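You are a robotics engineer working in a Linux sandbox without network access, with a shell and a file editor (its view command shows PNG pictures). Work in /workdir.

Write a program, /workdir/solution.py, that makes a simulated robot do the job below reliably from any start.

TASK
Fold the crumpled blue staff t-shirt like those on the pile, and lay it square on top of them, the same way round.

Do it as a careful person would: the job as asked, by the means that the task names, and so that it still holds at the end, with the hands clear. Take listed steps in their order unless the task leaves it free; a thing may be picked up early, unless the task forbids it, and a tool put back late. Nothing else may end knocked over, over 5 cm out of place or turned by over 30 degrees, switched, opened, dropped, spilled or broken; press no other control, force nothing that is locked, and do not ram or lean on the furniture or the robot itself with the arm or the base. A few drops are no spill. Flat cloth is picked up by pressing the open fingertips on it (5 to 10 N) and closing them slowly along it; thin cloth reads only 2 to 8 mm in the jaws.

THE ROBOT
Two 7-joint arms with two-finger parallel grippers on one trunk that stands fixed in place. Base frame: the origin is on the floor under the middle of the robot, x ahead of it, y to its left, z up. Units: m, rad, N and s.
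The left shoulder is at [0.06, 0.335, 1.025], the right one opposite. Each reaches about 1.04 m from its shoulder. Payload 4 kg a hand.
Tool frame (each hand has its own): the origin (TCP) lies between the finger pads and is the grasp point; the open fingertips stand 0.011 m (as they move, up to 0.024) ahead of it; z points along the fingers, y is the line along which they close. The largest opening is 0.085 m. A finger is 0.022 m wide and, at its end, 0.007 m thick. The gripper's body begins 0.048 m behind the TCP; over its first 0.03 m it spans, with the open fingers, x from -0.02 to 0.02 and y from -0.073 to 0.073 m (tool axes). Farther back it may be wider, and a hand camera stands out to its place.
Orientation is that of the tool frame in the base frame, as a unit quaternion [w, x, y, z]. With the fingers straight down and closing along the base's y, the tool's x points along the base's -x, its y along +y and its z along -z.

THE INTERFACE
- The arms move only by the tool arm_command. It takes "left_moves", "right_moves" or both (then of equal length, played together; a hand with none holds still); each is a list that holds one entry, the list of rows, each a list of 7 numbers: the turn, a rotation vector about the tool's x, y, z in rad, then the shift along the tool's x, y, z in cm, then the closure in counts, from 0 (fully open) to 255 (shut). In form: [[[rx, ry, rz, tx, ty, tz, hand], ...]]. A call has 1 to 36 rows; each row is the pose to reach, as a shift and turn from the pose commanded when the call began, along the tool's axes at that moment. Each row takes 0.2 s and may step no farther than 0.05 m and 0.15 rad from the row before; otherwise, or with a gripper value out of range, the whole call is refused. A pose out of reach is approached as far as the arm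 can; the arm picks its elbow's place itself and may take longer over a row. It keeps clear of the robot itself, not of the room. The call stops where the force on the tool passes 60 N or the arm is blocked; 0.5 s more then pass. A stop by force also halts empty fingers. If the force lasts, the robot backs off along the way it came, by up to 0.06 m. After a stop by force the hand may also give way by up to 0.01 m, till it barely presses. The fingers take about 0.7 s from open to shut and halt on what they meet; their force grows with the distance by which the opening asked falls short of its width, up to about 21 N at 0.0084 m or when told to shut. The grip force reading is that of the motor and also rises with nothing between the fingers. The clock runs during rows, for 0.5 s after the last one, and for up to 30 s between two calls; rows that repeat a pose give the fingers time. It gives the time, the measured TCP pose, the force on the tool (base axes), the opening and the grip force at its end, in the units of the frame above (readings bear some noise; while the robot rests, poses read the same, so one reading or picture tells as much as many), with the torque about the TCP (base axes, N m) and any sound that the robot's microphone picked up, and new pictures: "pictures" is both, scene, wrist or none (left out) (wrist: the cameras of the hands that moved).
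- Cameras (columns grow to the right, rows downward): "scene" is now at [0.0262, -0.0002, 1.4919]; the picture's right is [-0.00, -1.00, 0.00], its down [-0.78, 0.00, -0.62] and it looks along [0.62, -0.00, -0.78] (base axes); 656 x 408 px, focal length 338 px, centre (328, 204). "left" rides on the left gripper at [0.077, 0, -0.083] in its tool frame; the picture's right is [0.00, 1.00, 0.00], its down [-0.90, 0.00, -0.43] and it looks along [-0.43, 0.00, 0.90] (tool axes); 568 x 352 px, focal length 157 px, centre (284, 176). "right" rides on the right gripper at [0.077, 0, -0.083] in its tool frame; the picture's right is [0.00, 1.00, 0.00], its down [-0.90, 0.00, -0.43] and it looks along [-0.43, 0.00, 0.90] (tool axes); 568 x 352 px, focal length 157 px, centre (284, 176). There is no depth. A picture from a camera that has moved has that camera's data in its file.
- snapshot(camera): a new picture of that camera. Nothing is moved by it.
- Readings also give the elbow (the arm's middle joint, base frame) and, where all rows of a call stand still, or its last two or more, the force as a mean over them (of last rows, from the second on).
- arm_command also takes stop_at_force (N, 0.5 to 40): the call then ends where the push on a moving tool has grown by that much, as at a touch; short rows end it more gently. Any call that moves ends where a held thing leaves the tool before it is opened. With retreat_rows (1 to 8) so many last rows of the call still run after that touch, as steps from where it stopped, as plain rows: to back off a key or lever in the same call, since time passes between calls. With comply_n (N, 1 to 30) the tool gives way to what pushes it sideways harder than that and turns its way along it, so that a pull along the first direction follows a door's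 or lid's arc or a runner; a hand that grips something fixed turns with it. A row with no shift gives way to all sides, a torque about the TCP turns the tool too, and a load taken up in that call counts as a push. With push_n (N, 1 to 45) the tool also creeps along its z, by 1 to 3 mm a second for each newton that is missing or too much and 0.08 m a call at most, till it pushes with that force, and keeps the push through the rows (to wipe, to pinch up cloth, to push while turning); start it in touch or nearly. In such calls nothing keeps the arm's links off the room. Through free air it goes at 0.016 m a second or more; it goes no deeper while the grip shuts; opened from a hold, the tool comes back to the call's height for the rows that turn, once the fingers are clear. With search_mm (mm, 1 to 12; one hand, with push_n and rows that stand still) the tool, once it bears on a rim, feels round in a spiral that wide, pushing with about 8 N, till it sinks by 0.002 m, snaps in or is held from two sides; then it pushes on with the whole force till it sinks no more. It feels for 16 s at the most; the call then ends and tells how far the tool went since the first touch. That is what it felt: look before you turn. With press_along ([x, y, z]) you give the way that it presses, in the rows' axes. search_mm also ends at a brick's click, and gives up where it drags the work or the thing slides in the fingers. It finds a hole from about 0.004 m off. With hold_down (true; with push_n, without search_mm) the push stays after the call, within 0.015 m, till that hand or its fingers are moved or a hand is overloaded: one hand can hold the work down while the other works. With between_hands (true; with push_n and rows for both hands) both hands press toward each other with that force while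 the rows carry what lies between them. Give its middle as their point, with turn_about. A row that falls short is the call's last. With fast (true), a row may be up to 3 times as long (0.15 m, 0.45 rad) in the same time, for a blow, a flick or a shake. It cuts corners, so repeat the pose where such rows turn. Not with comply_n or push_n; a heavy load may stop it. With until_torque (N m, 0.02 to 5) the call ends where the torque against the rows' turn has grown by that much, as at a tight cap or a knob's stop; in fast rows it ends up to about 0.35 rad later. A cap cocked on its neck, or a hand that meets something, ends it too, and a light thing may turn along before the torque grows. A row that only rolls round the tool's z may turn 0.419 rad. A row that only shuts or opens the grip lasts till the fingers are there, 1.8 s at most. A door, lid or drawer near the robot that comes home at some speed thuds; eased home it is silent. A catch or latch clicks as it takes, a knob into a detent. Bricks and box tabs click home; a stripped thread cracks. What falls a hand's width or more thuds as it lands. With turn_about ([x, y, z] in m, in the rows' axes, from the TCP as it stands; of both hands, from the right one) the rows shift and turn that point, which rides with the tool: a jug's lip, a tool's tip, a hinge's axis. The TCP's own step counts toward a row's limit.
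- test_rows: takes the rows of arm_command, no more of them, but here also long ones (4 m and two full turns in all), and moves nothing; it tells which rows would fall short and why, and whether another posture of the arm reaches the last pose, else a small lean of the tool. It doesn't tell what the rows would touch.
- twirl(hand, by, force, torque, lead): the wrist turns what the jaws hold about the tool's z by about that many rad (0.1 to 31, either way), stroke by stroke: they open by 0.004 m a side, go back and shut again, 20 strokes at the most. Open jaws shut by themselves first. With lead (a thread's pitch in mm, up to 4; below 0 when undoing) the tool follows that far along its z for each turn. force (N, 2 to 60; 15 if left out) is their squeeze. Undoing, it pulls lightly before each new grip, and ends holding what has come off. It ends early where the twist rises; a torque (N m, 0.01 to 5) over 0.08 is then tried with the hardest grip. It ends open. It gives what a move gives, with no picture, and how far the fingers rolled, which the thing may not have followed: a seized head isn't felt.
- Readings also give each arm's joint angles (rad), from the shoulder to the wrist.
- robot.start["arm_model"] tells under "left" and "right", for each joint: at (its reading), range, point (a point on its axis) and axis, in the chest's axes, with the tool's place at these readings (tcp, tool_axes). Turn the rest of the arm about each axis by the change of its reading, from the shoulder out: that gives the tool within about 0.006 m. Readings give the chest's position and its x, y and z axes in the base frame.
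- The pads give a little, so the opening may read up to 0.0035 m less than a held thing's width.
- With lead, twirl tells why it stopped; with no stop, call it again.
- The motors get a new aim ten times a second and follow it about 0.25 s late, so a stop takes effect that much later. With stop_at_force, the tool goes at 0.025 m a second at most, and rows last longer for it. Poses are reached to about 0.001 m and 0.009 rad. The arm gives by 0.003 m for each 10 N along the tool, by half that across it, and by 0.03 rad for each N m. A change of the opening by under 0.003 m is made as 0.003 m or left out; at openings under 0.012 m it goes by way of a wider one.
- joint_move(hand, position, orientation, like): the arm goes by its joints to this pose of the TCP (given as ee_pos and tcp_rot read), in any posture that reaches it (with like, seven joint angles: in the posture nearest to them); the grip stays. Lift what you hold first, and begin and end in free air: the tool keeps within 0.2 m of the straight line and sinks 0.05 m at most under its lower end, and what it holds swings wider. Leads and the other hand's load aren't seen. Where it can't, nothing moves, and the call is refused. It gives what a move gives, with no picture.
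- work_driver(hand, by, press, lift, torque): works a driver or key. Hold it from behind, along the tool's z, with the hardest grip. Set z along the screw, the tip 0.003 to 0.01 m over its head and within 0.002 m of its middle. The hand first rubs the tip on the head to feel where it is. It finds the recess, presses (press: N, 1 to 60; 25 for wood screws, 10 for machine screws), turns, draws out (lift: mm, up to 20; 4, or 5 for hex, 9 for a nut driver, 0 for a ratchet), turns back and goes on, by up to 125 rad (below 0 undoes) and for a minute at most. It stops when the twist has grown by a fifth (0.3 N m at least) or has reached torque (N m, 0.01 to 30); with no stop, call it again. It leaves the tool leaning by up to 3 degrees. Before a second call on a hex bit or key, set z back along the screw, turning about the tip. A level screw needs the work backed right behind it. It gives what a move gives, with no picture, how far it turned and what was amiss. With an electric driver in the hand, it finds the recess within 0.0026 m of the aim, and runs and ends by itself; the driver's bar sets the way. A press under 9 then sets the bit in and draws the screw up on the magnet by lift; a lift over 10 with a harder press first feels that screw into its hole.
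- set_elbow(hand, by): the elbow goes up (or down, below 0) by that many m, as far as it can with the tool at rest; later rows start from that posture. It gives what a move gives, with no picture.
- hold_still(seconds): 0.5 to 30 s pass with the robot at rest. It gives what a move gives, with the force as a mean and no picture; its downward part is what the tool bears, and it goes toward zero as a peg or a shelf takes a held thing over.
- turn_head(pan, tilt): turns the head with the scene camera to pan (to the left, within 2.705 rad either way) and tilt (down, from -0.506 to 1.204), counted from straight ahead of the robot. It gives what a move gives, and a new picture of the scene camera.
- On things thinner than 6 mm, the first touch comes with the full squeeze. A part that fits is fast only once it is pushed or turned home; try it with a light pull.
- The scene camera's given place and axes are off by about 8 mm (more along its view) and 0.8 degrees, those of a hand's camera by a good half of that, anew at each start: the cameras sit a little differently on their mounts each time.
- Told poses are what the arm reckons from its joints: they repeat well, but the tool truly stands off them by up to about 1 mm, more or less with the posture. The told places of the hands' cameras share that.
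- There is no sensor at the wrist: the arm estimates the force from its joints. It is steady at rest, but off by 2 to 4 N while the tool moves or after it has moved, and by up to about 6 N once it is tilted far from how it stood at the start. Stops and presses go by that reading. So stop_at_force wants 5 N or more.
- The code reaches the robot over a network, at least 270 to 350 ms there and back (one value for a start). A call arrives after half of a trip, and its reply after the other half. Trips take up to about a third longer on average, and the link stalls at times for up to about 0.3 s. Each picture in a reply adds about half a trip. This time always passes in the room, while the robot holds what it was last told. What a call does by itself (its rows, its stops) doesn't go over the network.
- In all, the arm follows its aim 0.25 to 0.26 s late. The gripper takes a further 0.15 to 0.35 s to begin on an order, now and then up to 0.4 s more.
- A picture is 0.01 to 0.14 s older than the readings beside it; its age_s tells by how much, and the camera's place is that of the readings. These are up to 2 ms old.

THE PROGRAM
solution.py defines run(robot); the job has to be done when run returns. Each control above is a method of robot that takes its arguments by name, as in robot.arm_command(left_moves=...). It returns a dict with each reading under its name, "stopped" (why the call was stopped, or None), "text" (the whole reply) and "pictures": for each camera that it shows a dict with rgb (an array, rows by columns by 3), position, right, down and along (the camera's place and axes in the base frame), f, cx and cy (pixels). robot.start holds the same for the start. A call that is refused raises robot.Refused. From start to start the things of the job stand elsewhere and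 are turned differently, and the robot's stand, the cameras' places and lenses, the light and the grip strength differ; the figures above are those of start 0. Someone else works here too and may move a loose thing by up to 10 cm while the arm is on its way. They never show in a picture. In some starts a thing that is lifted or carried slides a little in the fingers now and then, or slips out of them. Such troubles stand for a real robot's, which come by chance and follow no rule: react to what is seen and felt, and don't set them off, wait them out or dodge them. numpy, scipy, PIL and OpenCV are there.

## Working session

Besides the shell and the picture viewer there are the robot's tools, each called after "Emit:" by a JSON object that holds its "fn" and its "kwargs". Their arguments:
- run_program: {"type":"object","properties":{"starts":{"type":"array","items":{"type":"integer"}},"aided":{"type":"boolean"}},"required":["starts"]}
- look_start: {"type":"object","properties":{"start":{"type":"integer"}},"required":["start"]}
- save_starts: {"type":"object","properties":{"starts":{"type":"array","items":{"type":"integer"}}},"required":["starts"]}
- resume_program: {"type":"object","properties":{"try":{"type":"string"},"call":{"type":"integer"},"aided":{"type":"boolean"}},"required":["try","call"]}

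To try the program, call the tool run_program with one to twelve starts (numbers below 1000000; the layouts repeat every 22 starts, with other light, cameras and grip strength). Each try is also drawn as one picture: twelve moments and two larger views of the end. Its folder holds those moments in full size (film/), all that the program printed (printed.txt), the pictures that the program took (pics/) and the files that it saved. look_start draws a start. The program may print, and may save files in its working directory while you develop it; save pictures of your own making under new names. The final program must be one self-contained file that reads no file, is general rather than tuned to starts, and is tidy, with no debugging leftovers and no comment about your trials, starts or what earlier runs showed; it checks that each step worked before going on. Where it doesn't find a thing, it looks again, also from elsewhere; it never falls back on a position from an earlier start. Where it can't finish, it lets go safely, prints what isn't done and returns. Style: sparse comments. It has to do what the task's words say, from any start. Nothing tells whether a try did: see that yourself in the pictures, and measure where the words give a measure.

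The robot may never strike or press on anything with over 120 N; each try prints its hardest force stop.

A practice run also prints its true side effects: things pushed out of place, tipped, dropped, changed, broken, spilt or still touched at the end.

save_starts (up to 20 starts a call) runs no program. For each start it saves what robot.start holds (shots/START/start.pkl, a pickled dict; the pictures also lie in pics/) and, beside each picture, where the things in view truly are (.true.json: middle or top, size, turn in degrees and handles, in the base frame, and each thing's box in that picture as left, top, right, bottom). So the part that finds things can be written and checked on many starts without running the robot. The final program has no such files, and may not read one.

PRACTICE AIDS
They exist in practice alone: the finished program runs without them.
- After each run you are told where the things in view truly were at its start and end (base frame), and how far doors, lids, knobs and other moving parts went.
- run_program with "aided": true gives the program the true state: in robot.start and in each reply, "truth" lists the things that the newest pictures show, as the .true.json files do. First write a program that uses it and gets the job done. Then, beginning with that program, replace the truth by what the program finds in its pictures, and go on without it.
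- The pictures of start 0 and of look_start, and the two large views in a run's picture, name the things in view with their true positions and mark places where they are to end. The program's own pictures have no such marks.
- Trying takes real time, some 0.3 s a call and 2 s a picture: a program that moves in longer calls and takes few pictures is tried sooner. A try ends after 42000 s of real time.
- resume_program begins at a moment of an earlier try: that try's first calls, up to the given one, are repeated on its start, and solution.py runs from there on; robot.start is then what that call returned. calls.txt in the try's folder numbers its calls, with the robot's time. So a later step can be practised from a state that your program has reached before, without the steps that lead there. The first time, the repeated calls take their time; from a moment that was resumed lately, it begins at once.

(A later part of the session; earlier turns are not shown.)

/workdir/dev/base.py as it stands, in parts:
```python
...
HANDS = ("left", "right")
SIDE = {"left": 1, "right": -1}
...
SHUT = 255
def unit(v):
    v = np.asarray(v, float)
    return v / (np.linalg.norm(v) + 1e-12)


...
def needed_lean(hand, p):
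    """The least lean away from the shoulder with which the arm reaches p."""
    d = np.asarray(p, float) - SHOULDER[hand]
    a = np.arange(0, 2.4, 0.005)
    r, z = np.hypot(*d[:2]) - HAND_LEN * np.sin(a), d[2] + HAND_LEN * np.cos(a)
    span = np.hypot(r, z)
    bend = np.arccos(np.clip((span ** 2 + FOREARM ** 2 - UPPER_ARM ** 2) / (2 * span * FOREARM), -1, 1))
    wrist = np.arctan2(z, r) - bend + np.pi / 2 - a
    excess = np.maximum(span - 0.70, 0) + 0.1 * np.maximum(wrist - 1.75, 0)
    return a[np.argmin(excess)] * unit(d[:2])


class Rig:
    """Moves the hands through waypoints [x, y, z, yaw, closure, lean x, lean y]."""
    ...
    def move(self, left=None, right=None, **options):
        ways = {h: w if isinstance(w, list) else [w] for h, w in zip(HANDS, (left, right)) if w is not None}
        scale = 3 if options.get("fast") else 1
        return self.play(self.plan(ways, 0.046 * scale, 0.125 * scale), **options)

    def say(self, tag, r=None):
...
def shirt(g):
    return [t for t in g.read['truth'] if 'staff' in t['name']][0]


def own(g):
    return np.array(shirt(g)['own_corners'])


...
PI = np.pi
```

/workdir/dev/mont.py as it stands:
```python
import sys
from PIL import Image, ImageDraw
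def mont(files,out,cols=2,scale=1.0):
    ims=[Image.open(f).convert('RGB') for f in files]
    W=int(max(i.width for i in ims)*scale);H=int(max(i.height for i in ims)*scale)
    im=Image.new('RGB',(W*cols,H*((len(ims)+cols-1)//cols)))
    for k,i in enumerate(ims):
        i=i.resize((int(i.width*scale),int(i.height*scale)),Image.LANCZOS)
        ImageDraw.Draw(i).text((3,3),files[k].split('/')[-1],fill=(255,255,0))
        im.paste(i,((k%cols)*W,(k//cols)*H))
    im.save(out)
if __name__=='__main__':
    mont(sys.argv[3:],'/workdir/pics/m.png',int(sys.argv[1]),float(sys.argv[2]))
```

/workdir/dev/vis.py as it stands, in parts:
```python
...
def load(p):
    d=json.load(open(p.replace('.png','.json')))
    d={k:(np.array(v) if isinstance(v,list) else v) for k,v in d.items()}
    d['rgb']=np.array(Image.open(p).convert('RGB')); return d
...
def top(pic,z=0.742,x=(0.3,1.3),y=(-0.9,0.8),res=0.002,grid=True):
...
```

View /workdir/pics/m.png

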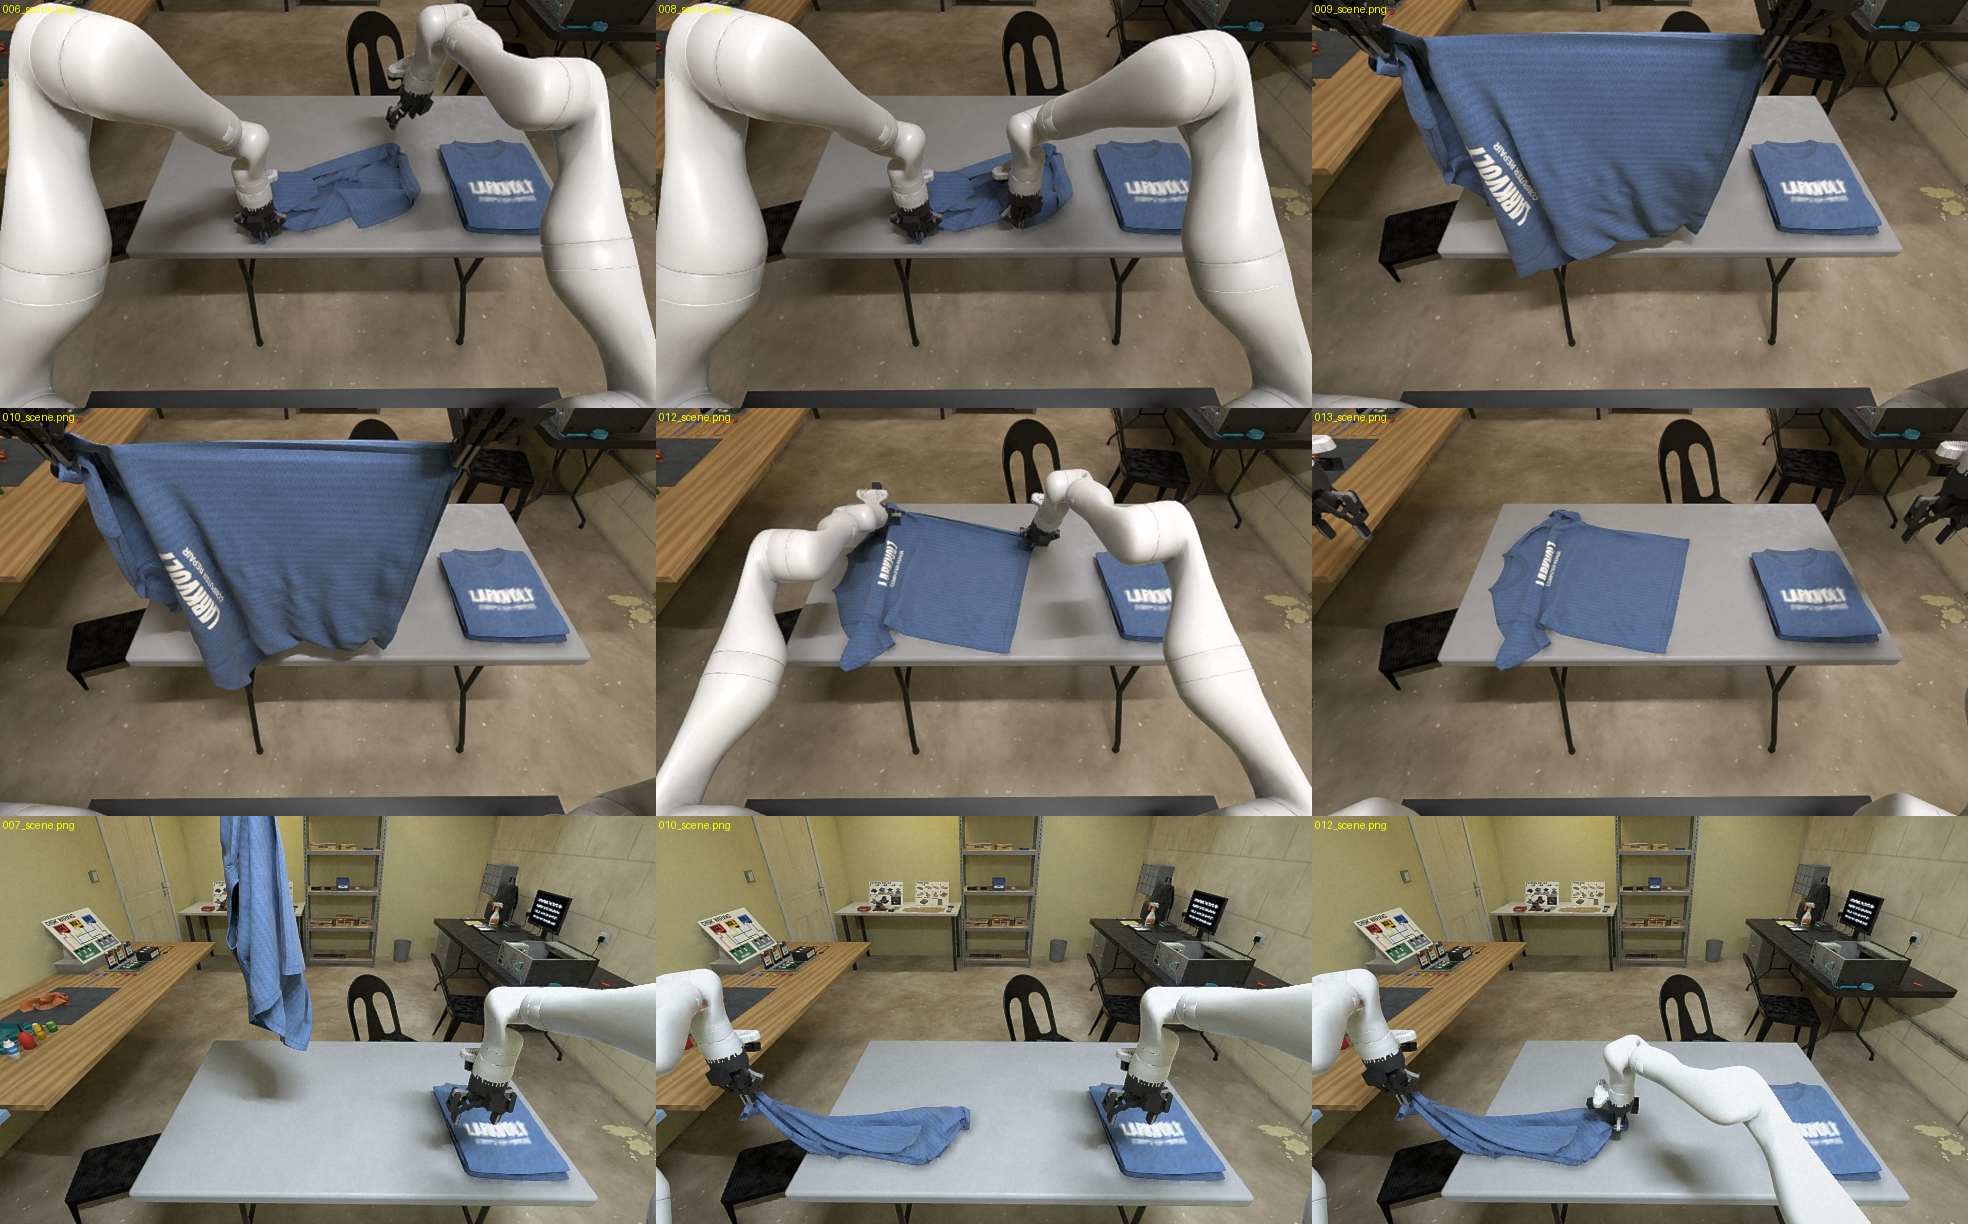

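```bash
cd /workdir/dev; python3 -c "
from vis import *
a=top(load('../runs/006_start0/pics/013_scene.png'),x=(0.4,1.2),y=(-0.72,0.56),res=0.0012)
b=np.hstack([load('../runs/006_start0/pics/010_left.png')['rgb'],load('../runs/006_start1/pics/012_right.png')['rgb']])[:,:a.shape[1]]
Image.fromarray(np.vstack([a,b])).save('../pics/t.png')"; ls ../runs/006_start0/film
```

```text
00_0s.png
01_6s.png
02_15s.png
03_15s.png
04_20s.png
05_25s.png
06_29s.png
07_31s.png
08_38s.png
09_38s.png
10_45s.png
11_45s.png
```

View /workdir/pics/t.png

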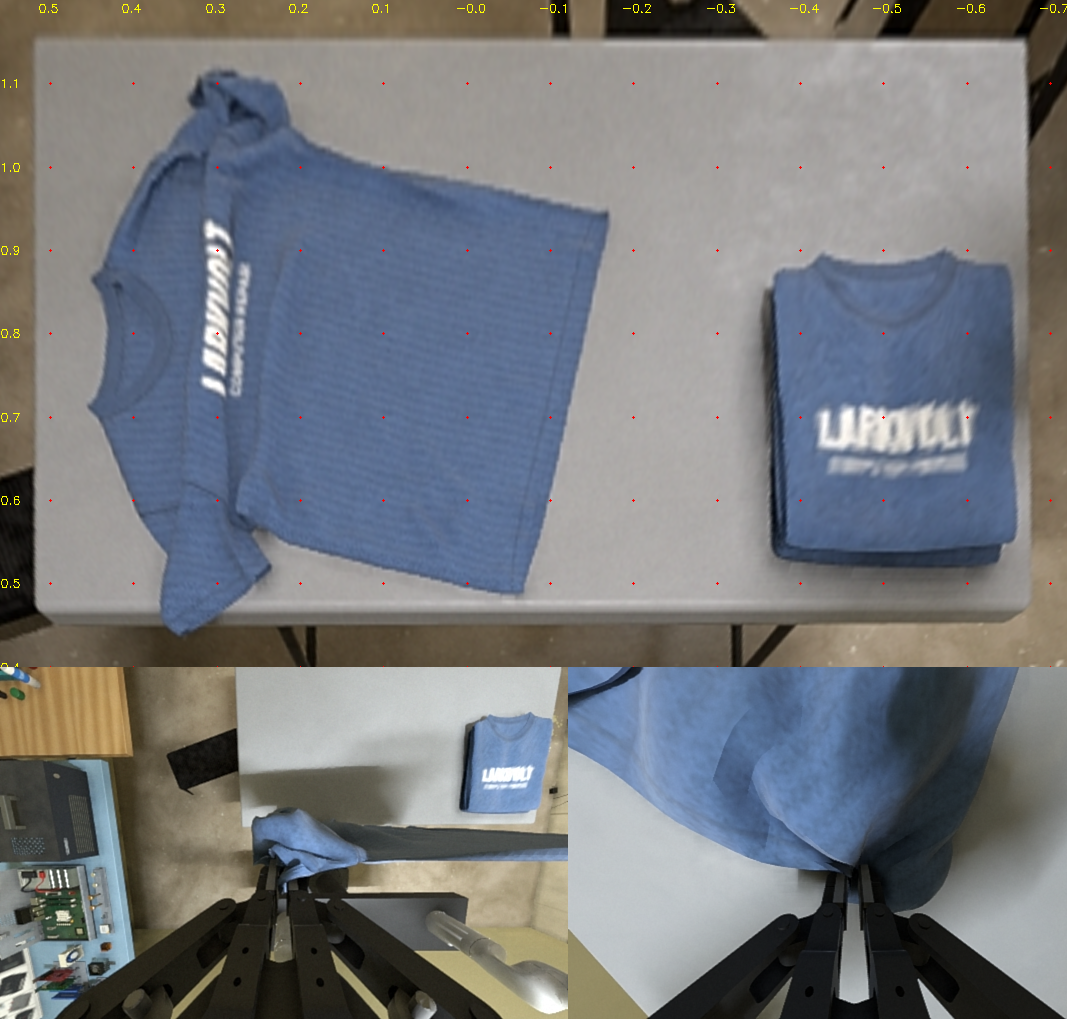

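```bash
cd /workdir
cat > dev/e5.py <<'E'

def pinch2(g, z=0.765, open_=130, rows=3, **spots):
    g.move(**{h: [dict(p=[*xy, z + 0.05], yaw=yaw, grip=open_)] for h, (xy, yaw) in spots.items()})
    g.move(**{h: [dict(z=z, step=0.03)] for h in spots})
    g.say('down')
    r = g.move(**{h: dict(grip=SHUT, rows=rows) for h in spots}, push_n=7, pictures='wrist')
    print(r['text'].split('tilt')[-1][:400])
    g.say('pinch')


def run(robot):
    g = Rig(robot)
    g.move(left=dict(p=[0.6, 0.36, 0.95], yaw=PI / 2), right=dict(p=[0.52, -0.1, 0.95], yaw=-PI / 2), pictures='wrist')
    pinch2(g, rows=1, left=([0.605, 0.375], PI / 2), right=([0.52, -0.06], -PI / 2 - 0.2))
    g.move(left=[dict(p=[0.6, 0.37, 0.85]), dict(p=[0.46, 0.35, 1.28])], right=[dict(p=[0.52, -0.08, 0.85]), dict(p=[0.46, -0.19, 1.28], yaw=-PI / 2)], pictures='scene')
    g.say('up')
    g.move(left=dict(dp=[0, 0.05, 0], step=0.005), right=dict(dp=[0, -0.05, 0]), stop_at_force=5, pictures='scene')
    g.say('stretched')
    yl, yr = g.at['left'][1] - 0.004, g.at['right'][1] + 0.004
    g.move(left=[dict(p=[0.43, yl, 1.15]), dict(p=[0.7, yl, 0.92]), dict(p=[0.96, yl, 0.80]), dict(z=0.775)],
           right=[dict(p=[0.43, yr, 1.15]), dict(p=[0.7, yr, 0.92]), dict(p=[0.96, yr, 0.80]), dict(z=0.775)], pictures='scene')
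    g.say('laid')
    g.move(left=[dict(grip=150), dict(dp=[0.0, 0.02, 0.1]), dict(p=[0.6, 0.62, 1.05])], right=[dict(grip=150), dict(dp=[0, -0.02, 0.1]), dict(p=[0.6, -0.6, 1.05])], pictures='scene')
    g.say('end')
E
cat dev/base.py dev/e5.py > solution.py; python3 dev/mock.py 0 2>&1| grep -v "^   " | grep -i "refus\|error\|end"
```

```text
[end] t=22.8 real=0 
```

Emit:
{"fn": "resume_program", "kwargs": {"try": "runs/006_start0", "call": 11, "aided": true}}

```text
start 0: the program ran to its end; ended at 76 s after 8 calls; force stops 0; side effects: none; picture: runs/007_start0/film.png
truly, at the start (base frame, m): blue staff t-shirt middle [0.627, 0.056, 0.761], its own corners (two of the hem, then the upper outer ends) [[0.542, -0.045, 0.742], [0.545, -0.078, 0.742], [0.507, 0.159, 0.742], [0.59, 0.282, 0.747]], the middle of its top edge [0.721, 0.218, 0.745], 27% lying open
truly, at the end (base frame, m): blue staff t-shirt middle [0.789, 0.134, 0.744], its own corners (two of the hem, then the upper outer ends) [[0.971, -0.244, 0.746], [0.557, -0.211, 0.741], [0.466, 0.323, 0.738], [0.847, 0.298, 0.749]], the middle of its top edge [0.829, 0.439, 0.742], 86% lying open; folded blue t-shirt middle [0.71, -0.504, 0.769], turned -89.0 degrees; folded blue t-shirt middle [0.716, -0.512, 0.749], turned -91.0 degrees
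[down] t=52.5 real=11 
   l p=[0.605, 0.375, 0.766] F=[1.8, 1.6, -0.4] gap=0.0416 gf=0.0
   r p=[0.521, -0.062, 0.764] F=[-0.7, 1.3, 7.4] gap=0.0416 gf=0.4
   own=[[0.492, -0.074, 0.741], [0.942, -0.173, 0.754], [1.08, 0.309, 0.755], [0.467, 0.363, 0.738]] neck=[0.797, 0.426, 0.742] open=0.79 top=0.781
: [-0.002, 0.897]
[pinch] t=58.4 real=114 
   l p=[0.606, 0.375, 0.766] F=[-0.2, 1.7, 6.7] gap=0.0060 gf=3.1
   r p=[0.522, -0.061, 0.766] F=[-1.7, 1.6, 7.4] gap=0.0040 gf=21.2
   own=[[0.512, -0.08, 0.741], [0.932, -0.177, 0.754], [1.071, 0.32, 0.755], [0.482, 0.384, 0.741]] neck=[0.781, 0.433, 0.742] open=0.79 top=0.78
[up] t=62.7 real=186 
   l p=[0.46, 0.35, 1.275] F=[-0.1, 2.9, 0.5] gap=0.0036 gf=20.8
   r p=[0.461, -0.189, 1.275] F=[-0.6, 0.5, 0.4] gap=0.0040 gf=21.1
   own=[[0.461, -0.205, 1.24], [0.495, -0.207, 0.815], [0.476, 0.321, 0.754], [0.441, 0.338, 1.083]] neck=[0.466, 0.417, 1.079] open=0.14 top=1.265
[stretched] t=65.7 real=232 
   l p=[0.46, 0.399, 1.274] F=[2.5, -0.5, 0.0] gap=0.0036 gf=20.4
   r p=[0.46, -0.238, 1.275] F=[-0.3, 3.1, 0.0] gap=0.0040 gf=20.9
   own=[[0.461, -0.252, 1.24], [0.471, -0.205, 0.813], [0.475, 0.314, 0.756], [0.441, 0.302, 1.11]] neck=[0.469, 0.438, 1.077] open=0.09 top=1.265
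[laid] t=70.7 real=303 
   l p=[0.96, 0.396, 0.772] F=[0.9, 1.0, 1.3] gap=0.0032 gf=20.5
   r p=[0.959, -0.236, 0.77] F=[-1.0, 1.2, -0.4] gap=0.0036 gf=20.9
   own=[[0.967, -0.248, 0.742], [0.557, -0.211, 0.741], [0.465, 0.323, 0.737], [0.849, 0.301, 0.749]] neck=[0.827, 0.442, 0.742] open=0.84 top=0.77
[end] t=76.0 real=342 
   l p=[0.599, 0.619, 1.045] F=[-0.1, 1.4, 0.5] gap=0.0352 gf=0.0
   r p=[0.598, -0.6, 1.046] F=[-1.4, 1.3, 2.0] gap=0.0348 gf=0.0
   own=[[0.971, -0.244, 0.746], [0.557, -0.211, 0.741], [0.466, 0.323, 0.738], [0.847, 0.298, 0.749]] neck=[0.829, 0.439, 0.742] open=0.86 top=0.763
```

```bash
cd /workdir/dev; cat ../runs/007_start0/calls.txt | tail -9| tr '\n' ';'; cat > show.py <<'E'
import sys,glob
from vis import *
from mont import mont
# show.py run topIdx small1,small2,...   (indices among saved pictures, by name)
run=glob.glob(f'/workdir/runs/{sys.argv[1]}*')[0]
fs=sorted(glob.glob(run+'/pics/*.png'))
print(' '.join(f.split('/')[-1][:-4] for f in fs))
sc=[f for f in fs if 'scene' in f]
pick=lambda s: sc[int(s)] if s.lstrip('-').isdigit() else f'{run}/pics/{s}.png'
rows=[]
if sys.argv[2]!='x':
    tops=[top(load(pick(s)),x=(0.4,1.2),y=(-0.72,0.56),res=0.0016) for s in sys.argv[2].split(',')]
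    if len(tops)%2: tops.append(tops[0]*0)
    rows+=[np.hstack(tops[i:i+2]) for i in range(0,len(tops),2)]
if len(sys.argv)>3:
    W=rows[0].shape[1] if rows else 1600
    ims=[cv2.resize(load(pick(s))['rgb'],(W//3,W//3*408//656),interpolation=cv2.INTER_AREA) for s in sys.argv[3].split(',')]
    while len(ims)%3: ims.append(ims[0]*0)
    for i in range(0,len(ims),3):
        r=np.hstack(ims[i:i+3]); rows.append(np.pad(r,((0,0),(0,W-r.shape[1]),(0,0))))
Image.fromarray(np.vstack(rows)).save('/workdir/pics/t.png')
E
ls ../runs/007_start0/pics/*.png | xargs -n1 basename | tr '\n' ' '; python3 show.py 007 -1 $(ls ../runs/007_start0/pics/*.png | tail -6 | head -5 | xargs -n1 basename | sed s/.png// | paste -sd,)
```

```text
11 44.6 s arm_command;12 49.3 s arm_command;13 51.3 s arm_command;14 52.5 s arm_command;15 58.4 s arm_command;16 62.7 s arm_command;17 65.7 s arm_command;18 70.7 s arm_command;19 76.0 s arm_command;017_left.png 017_right.png 017_scene.png 018_left.png 018_right.png 022_left.png 022_right.png 024_scene.png 025_scene.png 026_scene.png 027_scene.png 017_left 017_right 017_scene 018_left 018_right 022_left 022_right 024_scene 025_scene 026_scene 027_scene
```

View /workdir/pics/t.png

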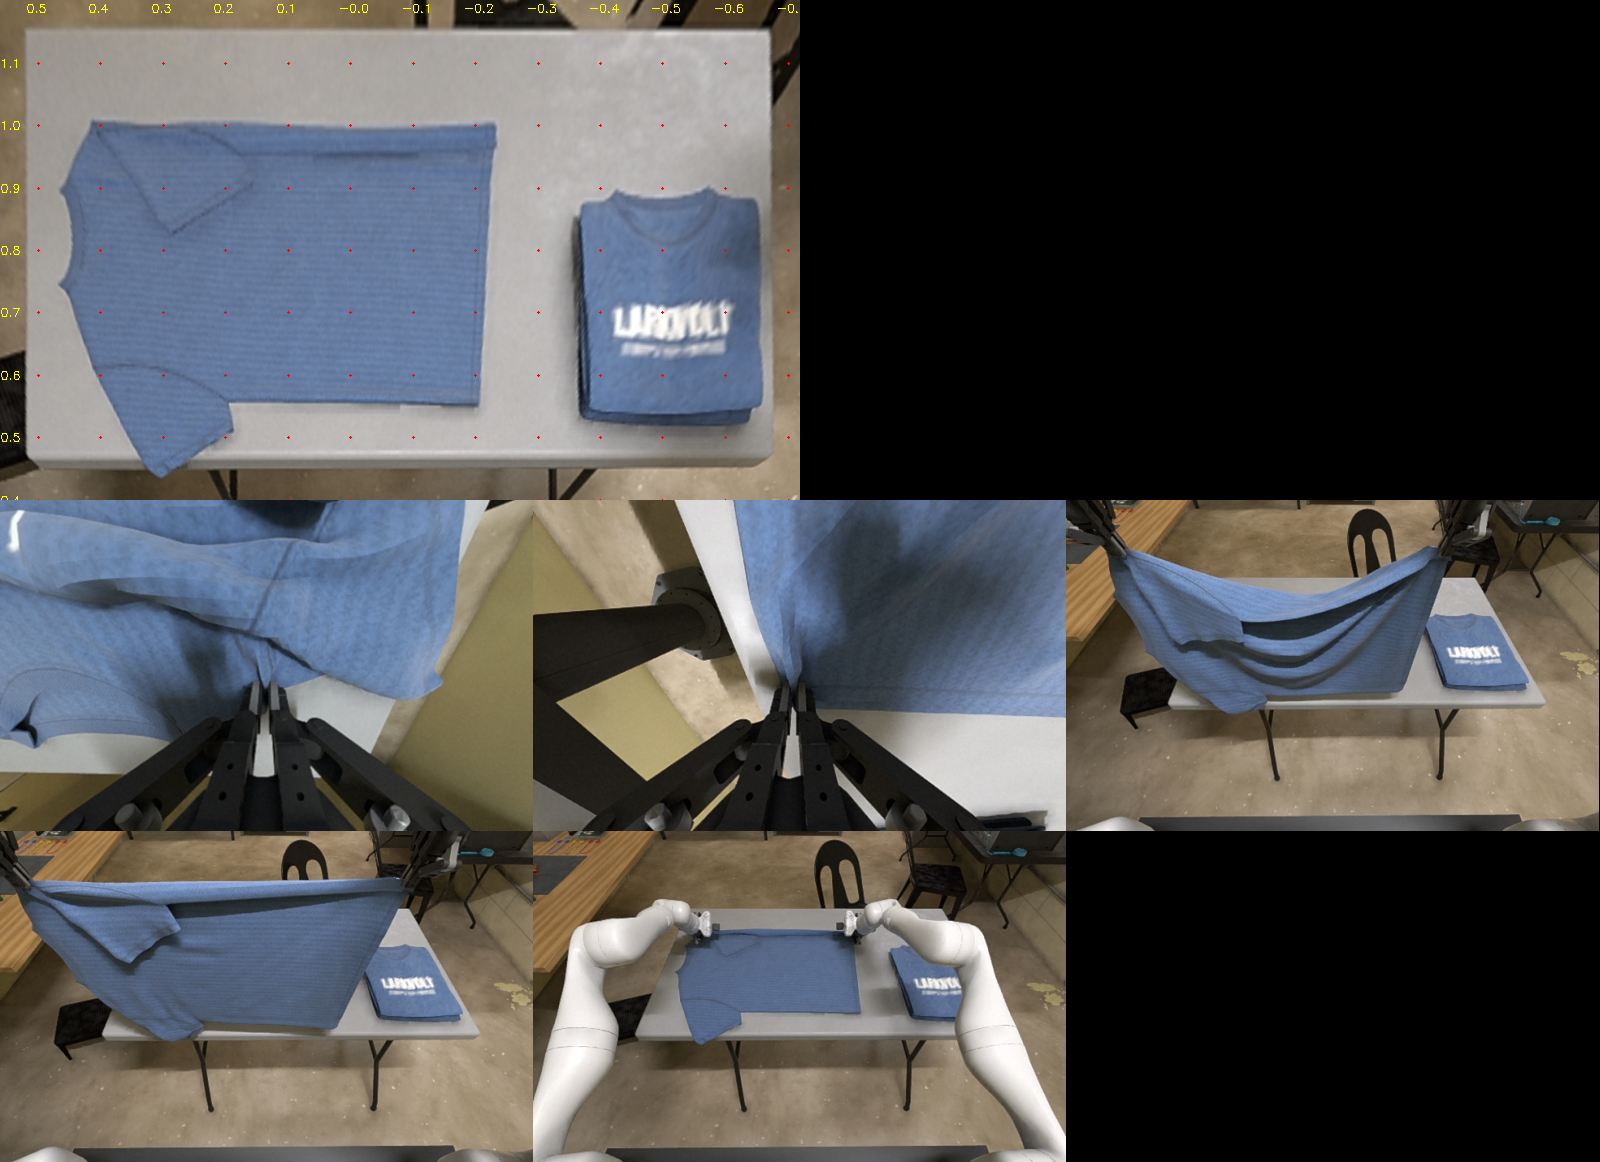

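```bash
cd /workdir; sed -i 's/span - 0.70, 0/span - 0.715, 0/' dev/base.py
cat > dev/e6.py <<'E'

def pinch2(g, z=0.7645, open_=130, rows=2, **spots):
    g.move(**{h: [dict(p=[*xy, z + 0.05], yaw=yaw, grip=open_)] for h, (xy, yaw) in spots.items()})
    g.move(**{h: [dict(z=z, step=0.03)] for h in spots})
    g.say('down')
    r = g.move(**{h: dict(grip=SHUT, rows=rows) for h in spots}, push_n=6)
    g.say('pinch')


def both(g, legs, **k):
    return g.move(left=legs('left'), right=legs('right'), **k)


def run(robot):
    g = Rig(robot)
    g.move(left=dict(p=[0.6, 0.36, 0.95], yaw=PI / 2), right=dict(p=[0.52, -0.1, 0.95], yaw=-PI / 2))
    pinch2(g, left=([0.658, 0.390], PI / 2 - 0.1), right=([0.602, -0.077], -PI / 2 - 0.2))
    g.move(left=[dict(dp=[0.01, 0, 0.02]), dict(p=[0.75, 0.36, 0.92], yaw=PI / 2), dict(p=[0.95, 0.36, 1.29])],
           right=[dict(dp=[0.01, 0, 0.02]), dict(p=[0.72, -0.15, 0.92], yaw=-PI / 2), dict(p=[0.95, -0.22, 1.29])], pictures='scene')
    g.say('up')
    g.move(left=dict(dp=[0, 0.025, 0], step=0.005), right=dict(dp=[0, -0.025, 0]), stop_at_force=5, pictures='scene')
    g.say('stretched')
    y = {h: g.at[h][1] - 0.002 * SIDE[h] for h in HANDS}
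    both(g, lambda h: [dict(p=[1.02, y[h], 1.27]), dict(p=[1.0, y[h], 1.22]), dict(p=[0.56, y[h], 0.81]), dict(p=[0.505, y[h], 0.772], step=0.03)], pictures='scene')
    g.say('laid')
    both(g, lambda h: [dict(grip=150), dict(dp=[-0.025, 0.01 * SIDE[h], 0.01]), dict(dp=[0, 0, 0.1]), dict(p=[0.5, 0.6 * SIDE[h], 1.0])], pictures='scene')
    g.say('A')
    c, neck = own(g)[:, :2], np.array(shirt(g)['neck'][:2])
    e = unit(c[1] - c[0]); u = np.array([-e[1], e[0]])
    hem = c[1] - 0.107 * e + 0.02 * u
    top = neck + 0.143 * e - 0.025 * u
    print(e, hem, top)
    e = unit(top - hem); e = np.array([e[1], -e[0]])
    a = np.arctan2(e[1], e[0])
    g.move(left=dict(p=[*top, 0.95]), right=dict(p=[*hem, 0.95]))
    pinch2(g, left=(top, PI / 2 + a), right=(hem, -PI / 2 + a))
    P = {'left': top, 'right': hem}
    both(g, lambda h: [dict(p=[*(P[h] - 0.01 * e), 0.785]), dict(p=[*(P[h] - 0.215 * e), 0.985])], pictures='scene')
    g.say('up')
    both(g, lambda h: [dict(p=[*(P[h] - 0.215 * e), 0.96]), dict(p=[*(P[h] - 0.05 * e), 0.80]), dict(p=[*(P[h] - 0.012 * e), 0.774], step=0.03)], pictures='scene')
    g.say('laid')
    both(g, lambda h: [dict(grip=150), dict(dp=[0.025, 0.01 * SIDE[h], 0.01]), dict(dp=[0, 0, 0.1]), dict(p=[0.5, 0.6 * SIDE[h], 1.0])], pictures='scene')
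    g.say('B')
E
cat dev/base.py dev/e6.py > solution.py; python3 dev/mock.py 0 2>&1| grep -v "^   " | grep -i "refus\|error\|\[B"
```

```text
[B] t=42.5 real=0 
```

Emit:
{"fn": "resume_program", "kwargs": {"try": "runs/006_start0", "call": 11, "aided": true}}

```text
start 0: the program ran to its end; ended at 101 s after 15 calls; force stops 0; side effects: none; picture: runs/008_start0/film.png
truly, at the start (base frame, m): blue staff t-shirt middle [0.627, 0.056, 0.761], its own corners (two of the hem, then the upper outer ends) [[0.542, -0.045, 0.742], [0.545, -0.078, 0.742], [0.507, 0.159, 0.742], [0.59, 0.282, 0.747]], the middle of its top edge [0.721, 0.218, 0.745], 27% lying open
truly, at the end (base frame, m): blue staff t-shirt middle [0.616, 0.107, 0.747], its own corners (two of the hem, then the upper outer ends) [[0.586, -0.251, 0.742], [0.649, -0.255, 0.741], [0.591, 0.3, 0.745], [0.689, 0.293, 0.741]], the middle of its top edge [0.617, 0.406, 0.743], 48% lying open; folded blue t-shirt middle [0.71, -0.504, 0.769], turned -89.0 degrees; folded blue t-shirt middle [0.716, -0.512, 0.749], turned -91.0 degrees
d] t=63.0 real=156 
   l p=[0.95, 0.386, 1.285] F=[1.3, 2.6, 0.1] gap=0.0036 gf=20.6
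   r p=[0.951, -0.244, 1.285] F=[-0.2, 1.5, -1.3] gap=0.0036 gf=21.4
   own=[[0.949, -0.257, 1.192], [1.0, -0.251, 0.934], [0.99, 0.271, 0.809], [0.962, 0.297, 1.075]] neck=[0.983, 0.413, 1.16] open=0.11 top=1.284
[laid] t=69.0 real=253 
   l p=[0.505, 0.383, 0.77] F=[1.6, 1.2, 4.3] gap=0.0036 gf=20.9
   r p=[0.505, -0.243, 0.771] F=[0.1, 1.0, 5.0] gap=0.0036 gf=20.2
   own=[[0.581, -0.257, 0.742], [0.856, -0.259, 0.751], [0.98, 0.278, 0.742], [0.684, 0.295, 0.741]] neck=[0.624, 0.41, 0.742] open=0.75 top=0.765
[A] t=75.2 real=321 
   l p=[0.499, 0.601, 0.998] F=[-0.9, 1.3, -0.2] gap=0.0348 gf=0.1
   r p=[0.499, -0.599, 0.998] F=[-1.0, 1.4, 0.0] gap=0.0356 gf=0.1
   own=[[0.583, -0.252, 0.742], [0.855, -0.257, 0.751], [0.979, 0.279, 0.742], [0.685, 0.294, 0.741]] neck=[0.624, 0.409, 0.742] open=0.75 top=0.762
[ 0.99983109 -0.01837925] [ 0.74838566 -0.2350368 ] [0.76651636 0.38137599]
[down] t=82.9 real=329 
   l p=[0.766, 0.382, 0.764] F=[0.3, 2.5, 5.2] gap=0.0420 gf=0.5
   r p=[0.748, -0.236, 0.764] F=[-0.8, 2.1, 5.6] gap=0.0420 gf=0.1
   own=[[0.583, -0.252, 0.742], [0.856, -0.256, 0.75], [0.979, 0.279, 0.742], [0.685, 0.294, 0.741]] neck=[0.624, 0.409, 0.742] open=0.75 top=0.762
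[pinch] t=89.8 real=427 
   l p=[0.766, 0.382, 0.766] F=[-1.0, 1.4, 5.9] gap=0.0040 gf=6.8
   r p=[0.748, -0.235, 0.767] F=[-0.7, 1.9, 6.6] gap=0.0036 gf=20.6
   own=[[0.588, -0.252, 0.742], [0.835, -0.262, 0.753], [0.969, 0.291, 0.743], [0.689, 0.292, 0.741]] neck=[0.641, 0.407, 0.742] open=0.73 top=0.763
[up] t=92.4 real=459 
   l p=[0.551, 0.387, 0.981] F=[-0.8, 2.1, 0.6] gap=0.0036 gf=6.8
   r p=[0.533, -0.228, 0.983] F=[-0.4, 2.1, 0.8] gap=0.0036 gf=21.3
   own=[[0.586, -0.252, 0.742], [0.554, -0.251, 0.874], [0.588, 0.301, 0.757], [0.688, 0.293, 0.741]] neck=[0.562, 0.407, 0.824] open=0.24 top=0.972
[laid] t=95.0 real=491 
   l p=[0.753, 0.381, 0.77] F=[-1.2, 1.7, 0.5] gap=0.0040 gf=7.6
   r p=[0.735, -0.235, 0.772] F=[-1.3, 0.5, 2.2] gap=0.0036 gf=20.7
   own=[[0.586, -0.251, 0.742], [0.66, -0.257, 0.742], [0.591, 0.3, 0.745], [0.69, 0.293, 0.741]] neck=[0.622, 0.405, 0.743] open=0.48 top=0.776
[B] t=100.4 real=524 
   l p=[0.499, 0.599, 0.995] F=[0.4, 2.4, 0.5] gap=0.0348 gf=0.0
   r p=[0.5, -0.598, 0.998] F=[-0.3, 0.9, 0.9] gap=0.0356 gf=0.0
   own=[[0.586, -0.251, 0.742], [0.649, -0.255, 0.741], [0.591, 0.3, 0.745], [0.689, 0.293, 0.741]] neck=[0.617, 0.406, 0.743] open=0.48 top=0.777
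```

```bash
cd /workdir/dev; cat ../runs/008_start0/calls.txt | tail -16| tr '\n' ';'; head -20 ../runs/008_start0/printed.txt | cut -c1-150; python3 show.py 008 -4,-1 -7,-6,-5,-3,-2,-1
```

```text
11 44.6 s arm_command;12 49.3 s arm_command;13 51.7 s arm_command;14 52.9 s arm_command;15 55.8 s arm_command;16 61.0 s arm_command;17 63.0 s arm_command;18 69.0 s arm_command;19 75.2 s arm_command;20 79.0 s arm_command;21 81.7 s arm_command;22 82.9 s arm_command;23 89.8 s arm_command;24 92.4 s arm_command;25 95.0 s arm_command;26 100.4 s arm_command;[down] t=52.9 real=10 
   l p=[0.659, 0.391, 0.766] F=[-0.9, 1.7, 1.0] gap=0.0416 gf=0.0
   r p=[0.603, -0.078, 0.765] F=[-0.3, 2.2, 2.8] gap=0.0416 gf=0.3
   own=[[0.493, -0.074, 0.749], [0.942, -0.173, 0.754], [1.08, 0.309, 0.755], [0.468, 0.364, 0.739]] neck=[0.797, 0.426, 0.742] open=0.79 top=0.781
[pinch] t=55.8 real=53 
   l p=[0.659, 0.39, 0.766] F=[0.5, 0.5, 4.8] gap=0.0040 gf=20.4
   r p=[0.603, -0.078, 0.767] F=[-0.9, 0.9, 5.9] gap=0.0040 gf=20.9
   own=[[0.51, -0.092, 0.742], [0.92, -0.182, 0.755], [1.07, 0.319, 0.755], [0.484, 0.383, 0.741]] neck=[0.78, 0.433, 0.742] open=0.78 top=0.78
[up] t=61.0 real=128 
   l p=[0.95, 0.362, 1.285] F=[3.0, 3.3, 0.6] gap=0.0036 gf=20.7
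   r p=[0.952, -0.22, 1.285] F=[-1.9, 0.4, -0.8] gap=0.0036 gf=20.8
   own=[[0.964, -0.253, 1.189], [1.008, -0.243, 0.935], [0.975, 0.281, 0.799], [0.955, 0.309, 1.064]] neck=[0.977, 0.403, 1.159] open=0.14 top=1.283
[stretched] t=63.0 real=156 
   l p=[0.95, 0.386, 1.285] F=[1.3, 2.6, 0.1] gap=0.0036 gf=20.6
   r p=[0.951, -0.244, 1.285] F=[-0.2, 1.5, -1.3] gap=0.0036 gf=21.4
   own=[[0.949, -0.257, 1.192], [1.0, -0.251, 0.934], [0.99, 0.271, 0.809], [0.962, 0.297, 1.075]] neck=[0.983, 0.413, 1.16] open=0.11 top=1.284
[laid] t=69.0 real=253 
   l p=[0.505, 0.383, 0.77] F=[1.6, 1.2, 4.3] gap=0.0036 gf=20.9
   r p=[0.505, -0.243, 0.771] F=[0.1, 1.0, 5.0] gap=0.0036 gf=20.2
   own=[[0.581, -0.257, 0.742], [0.856, -0.259, 0.751], [0.98, 0.278, 0.742], [0.684, 0.295, 0.741]] neck=[0.624, 0.41, 0.742] open=0.75 top=0.765
018_left 018_right 018_scene 024_scene 025_scene 026_scene 027_scene 034_scene 035_scene 036_scene
```

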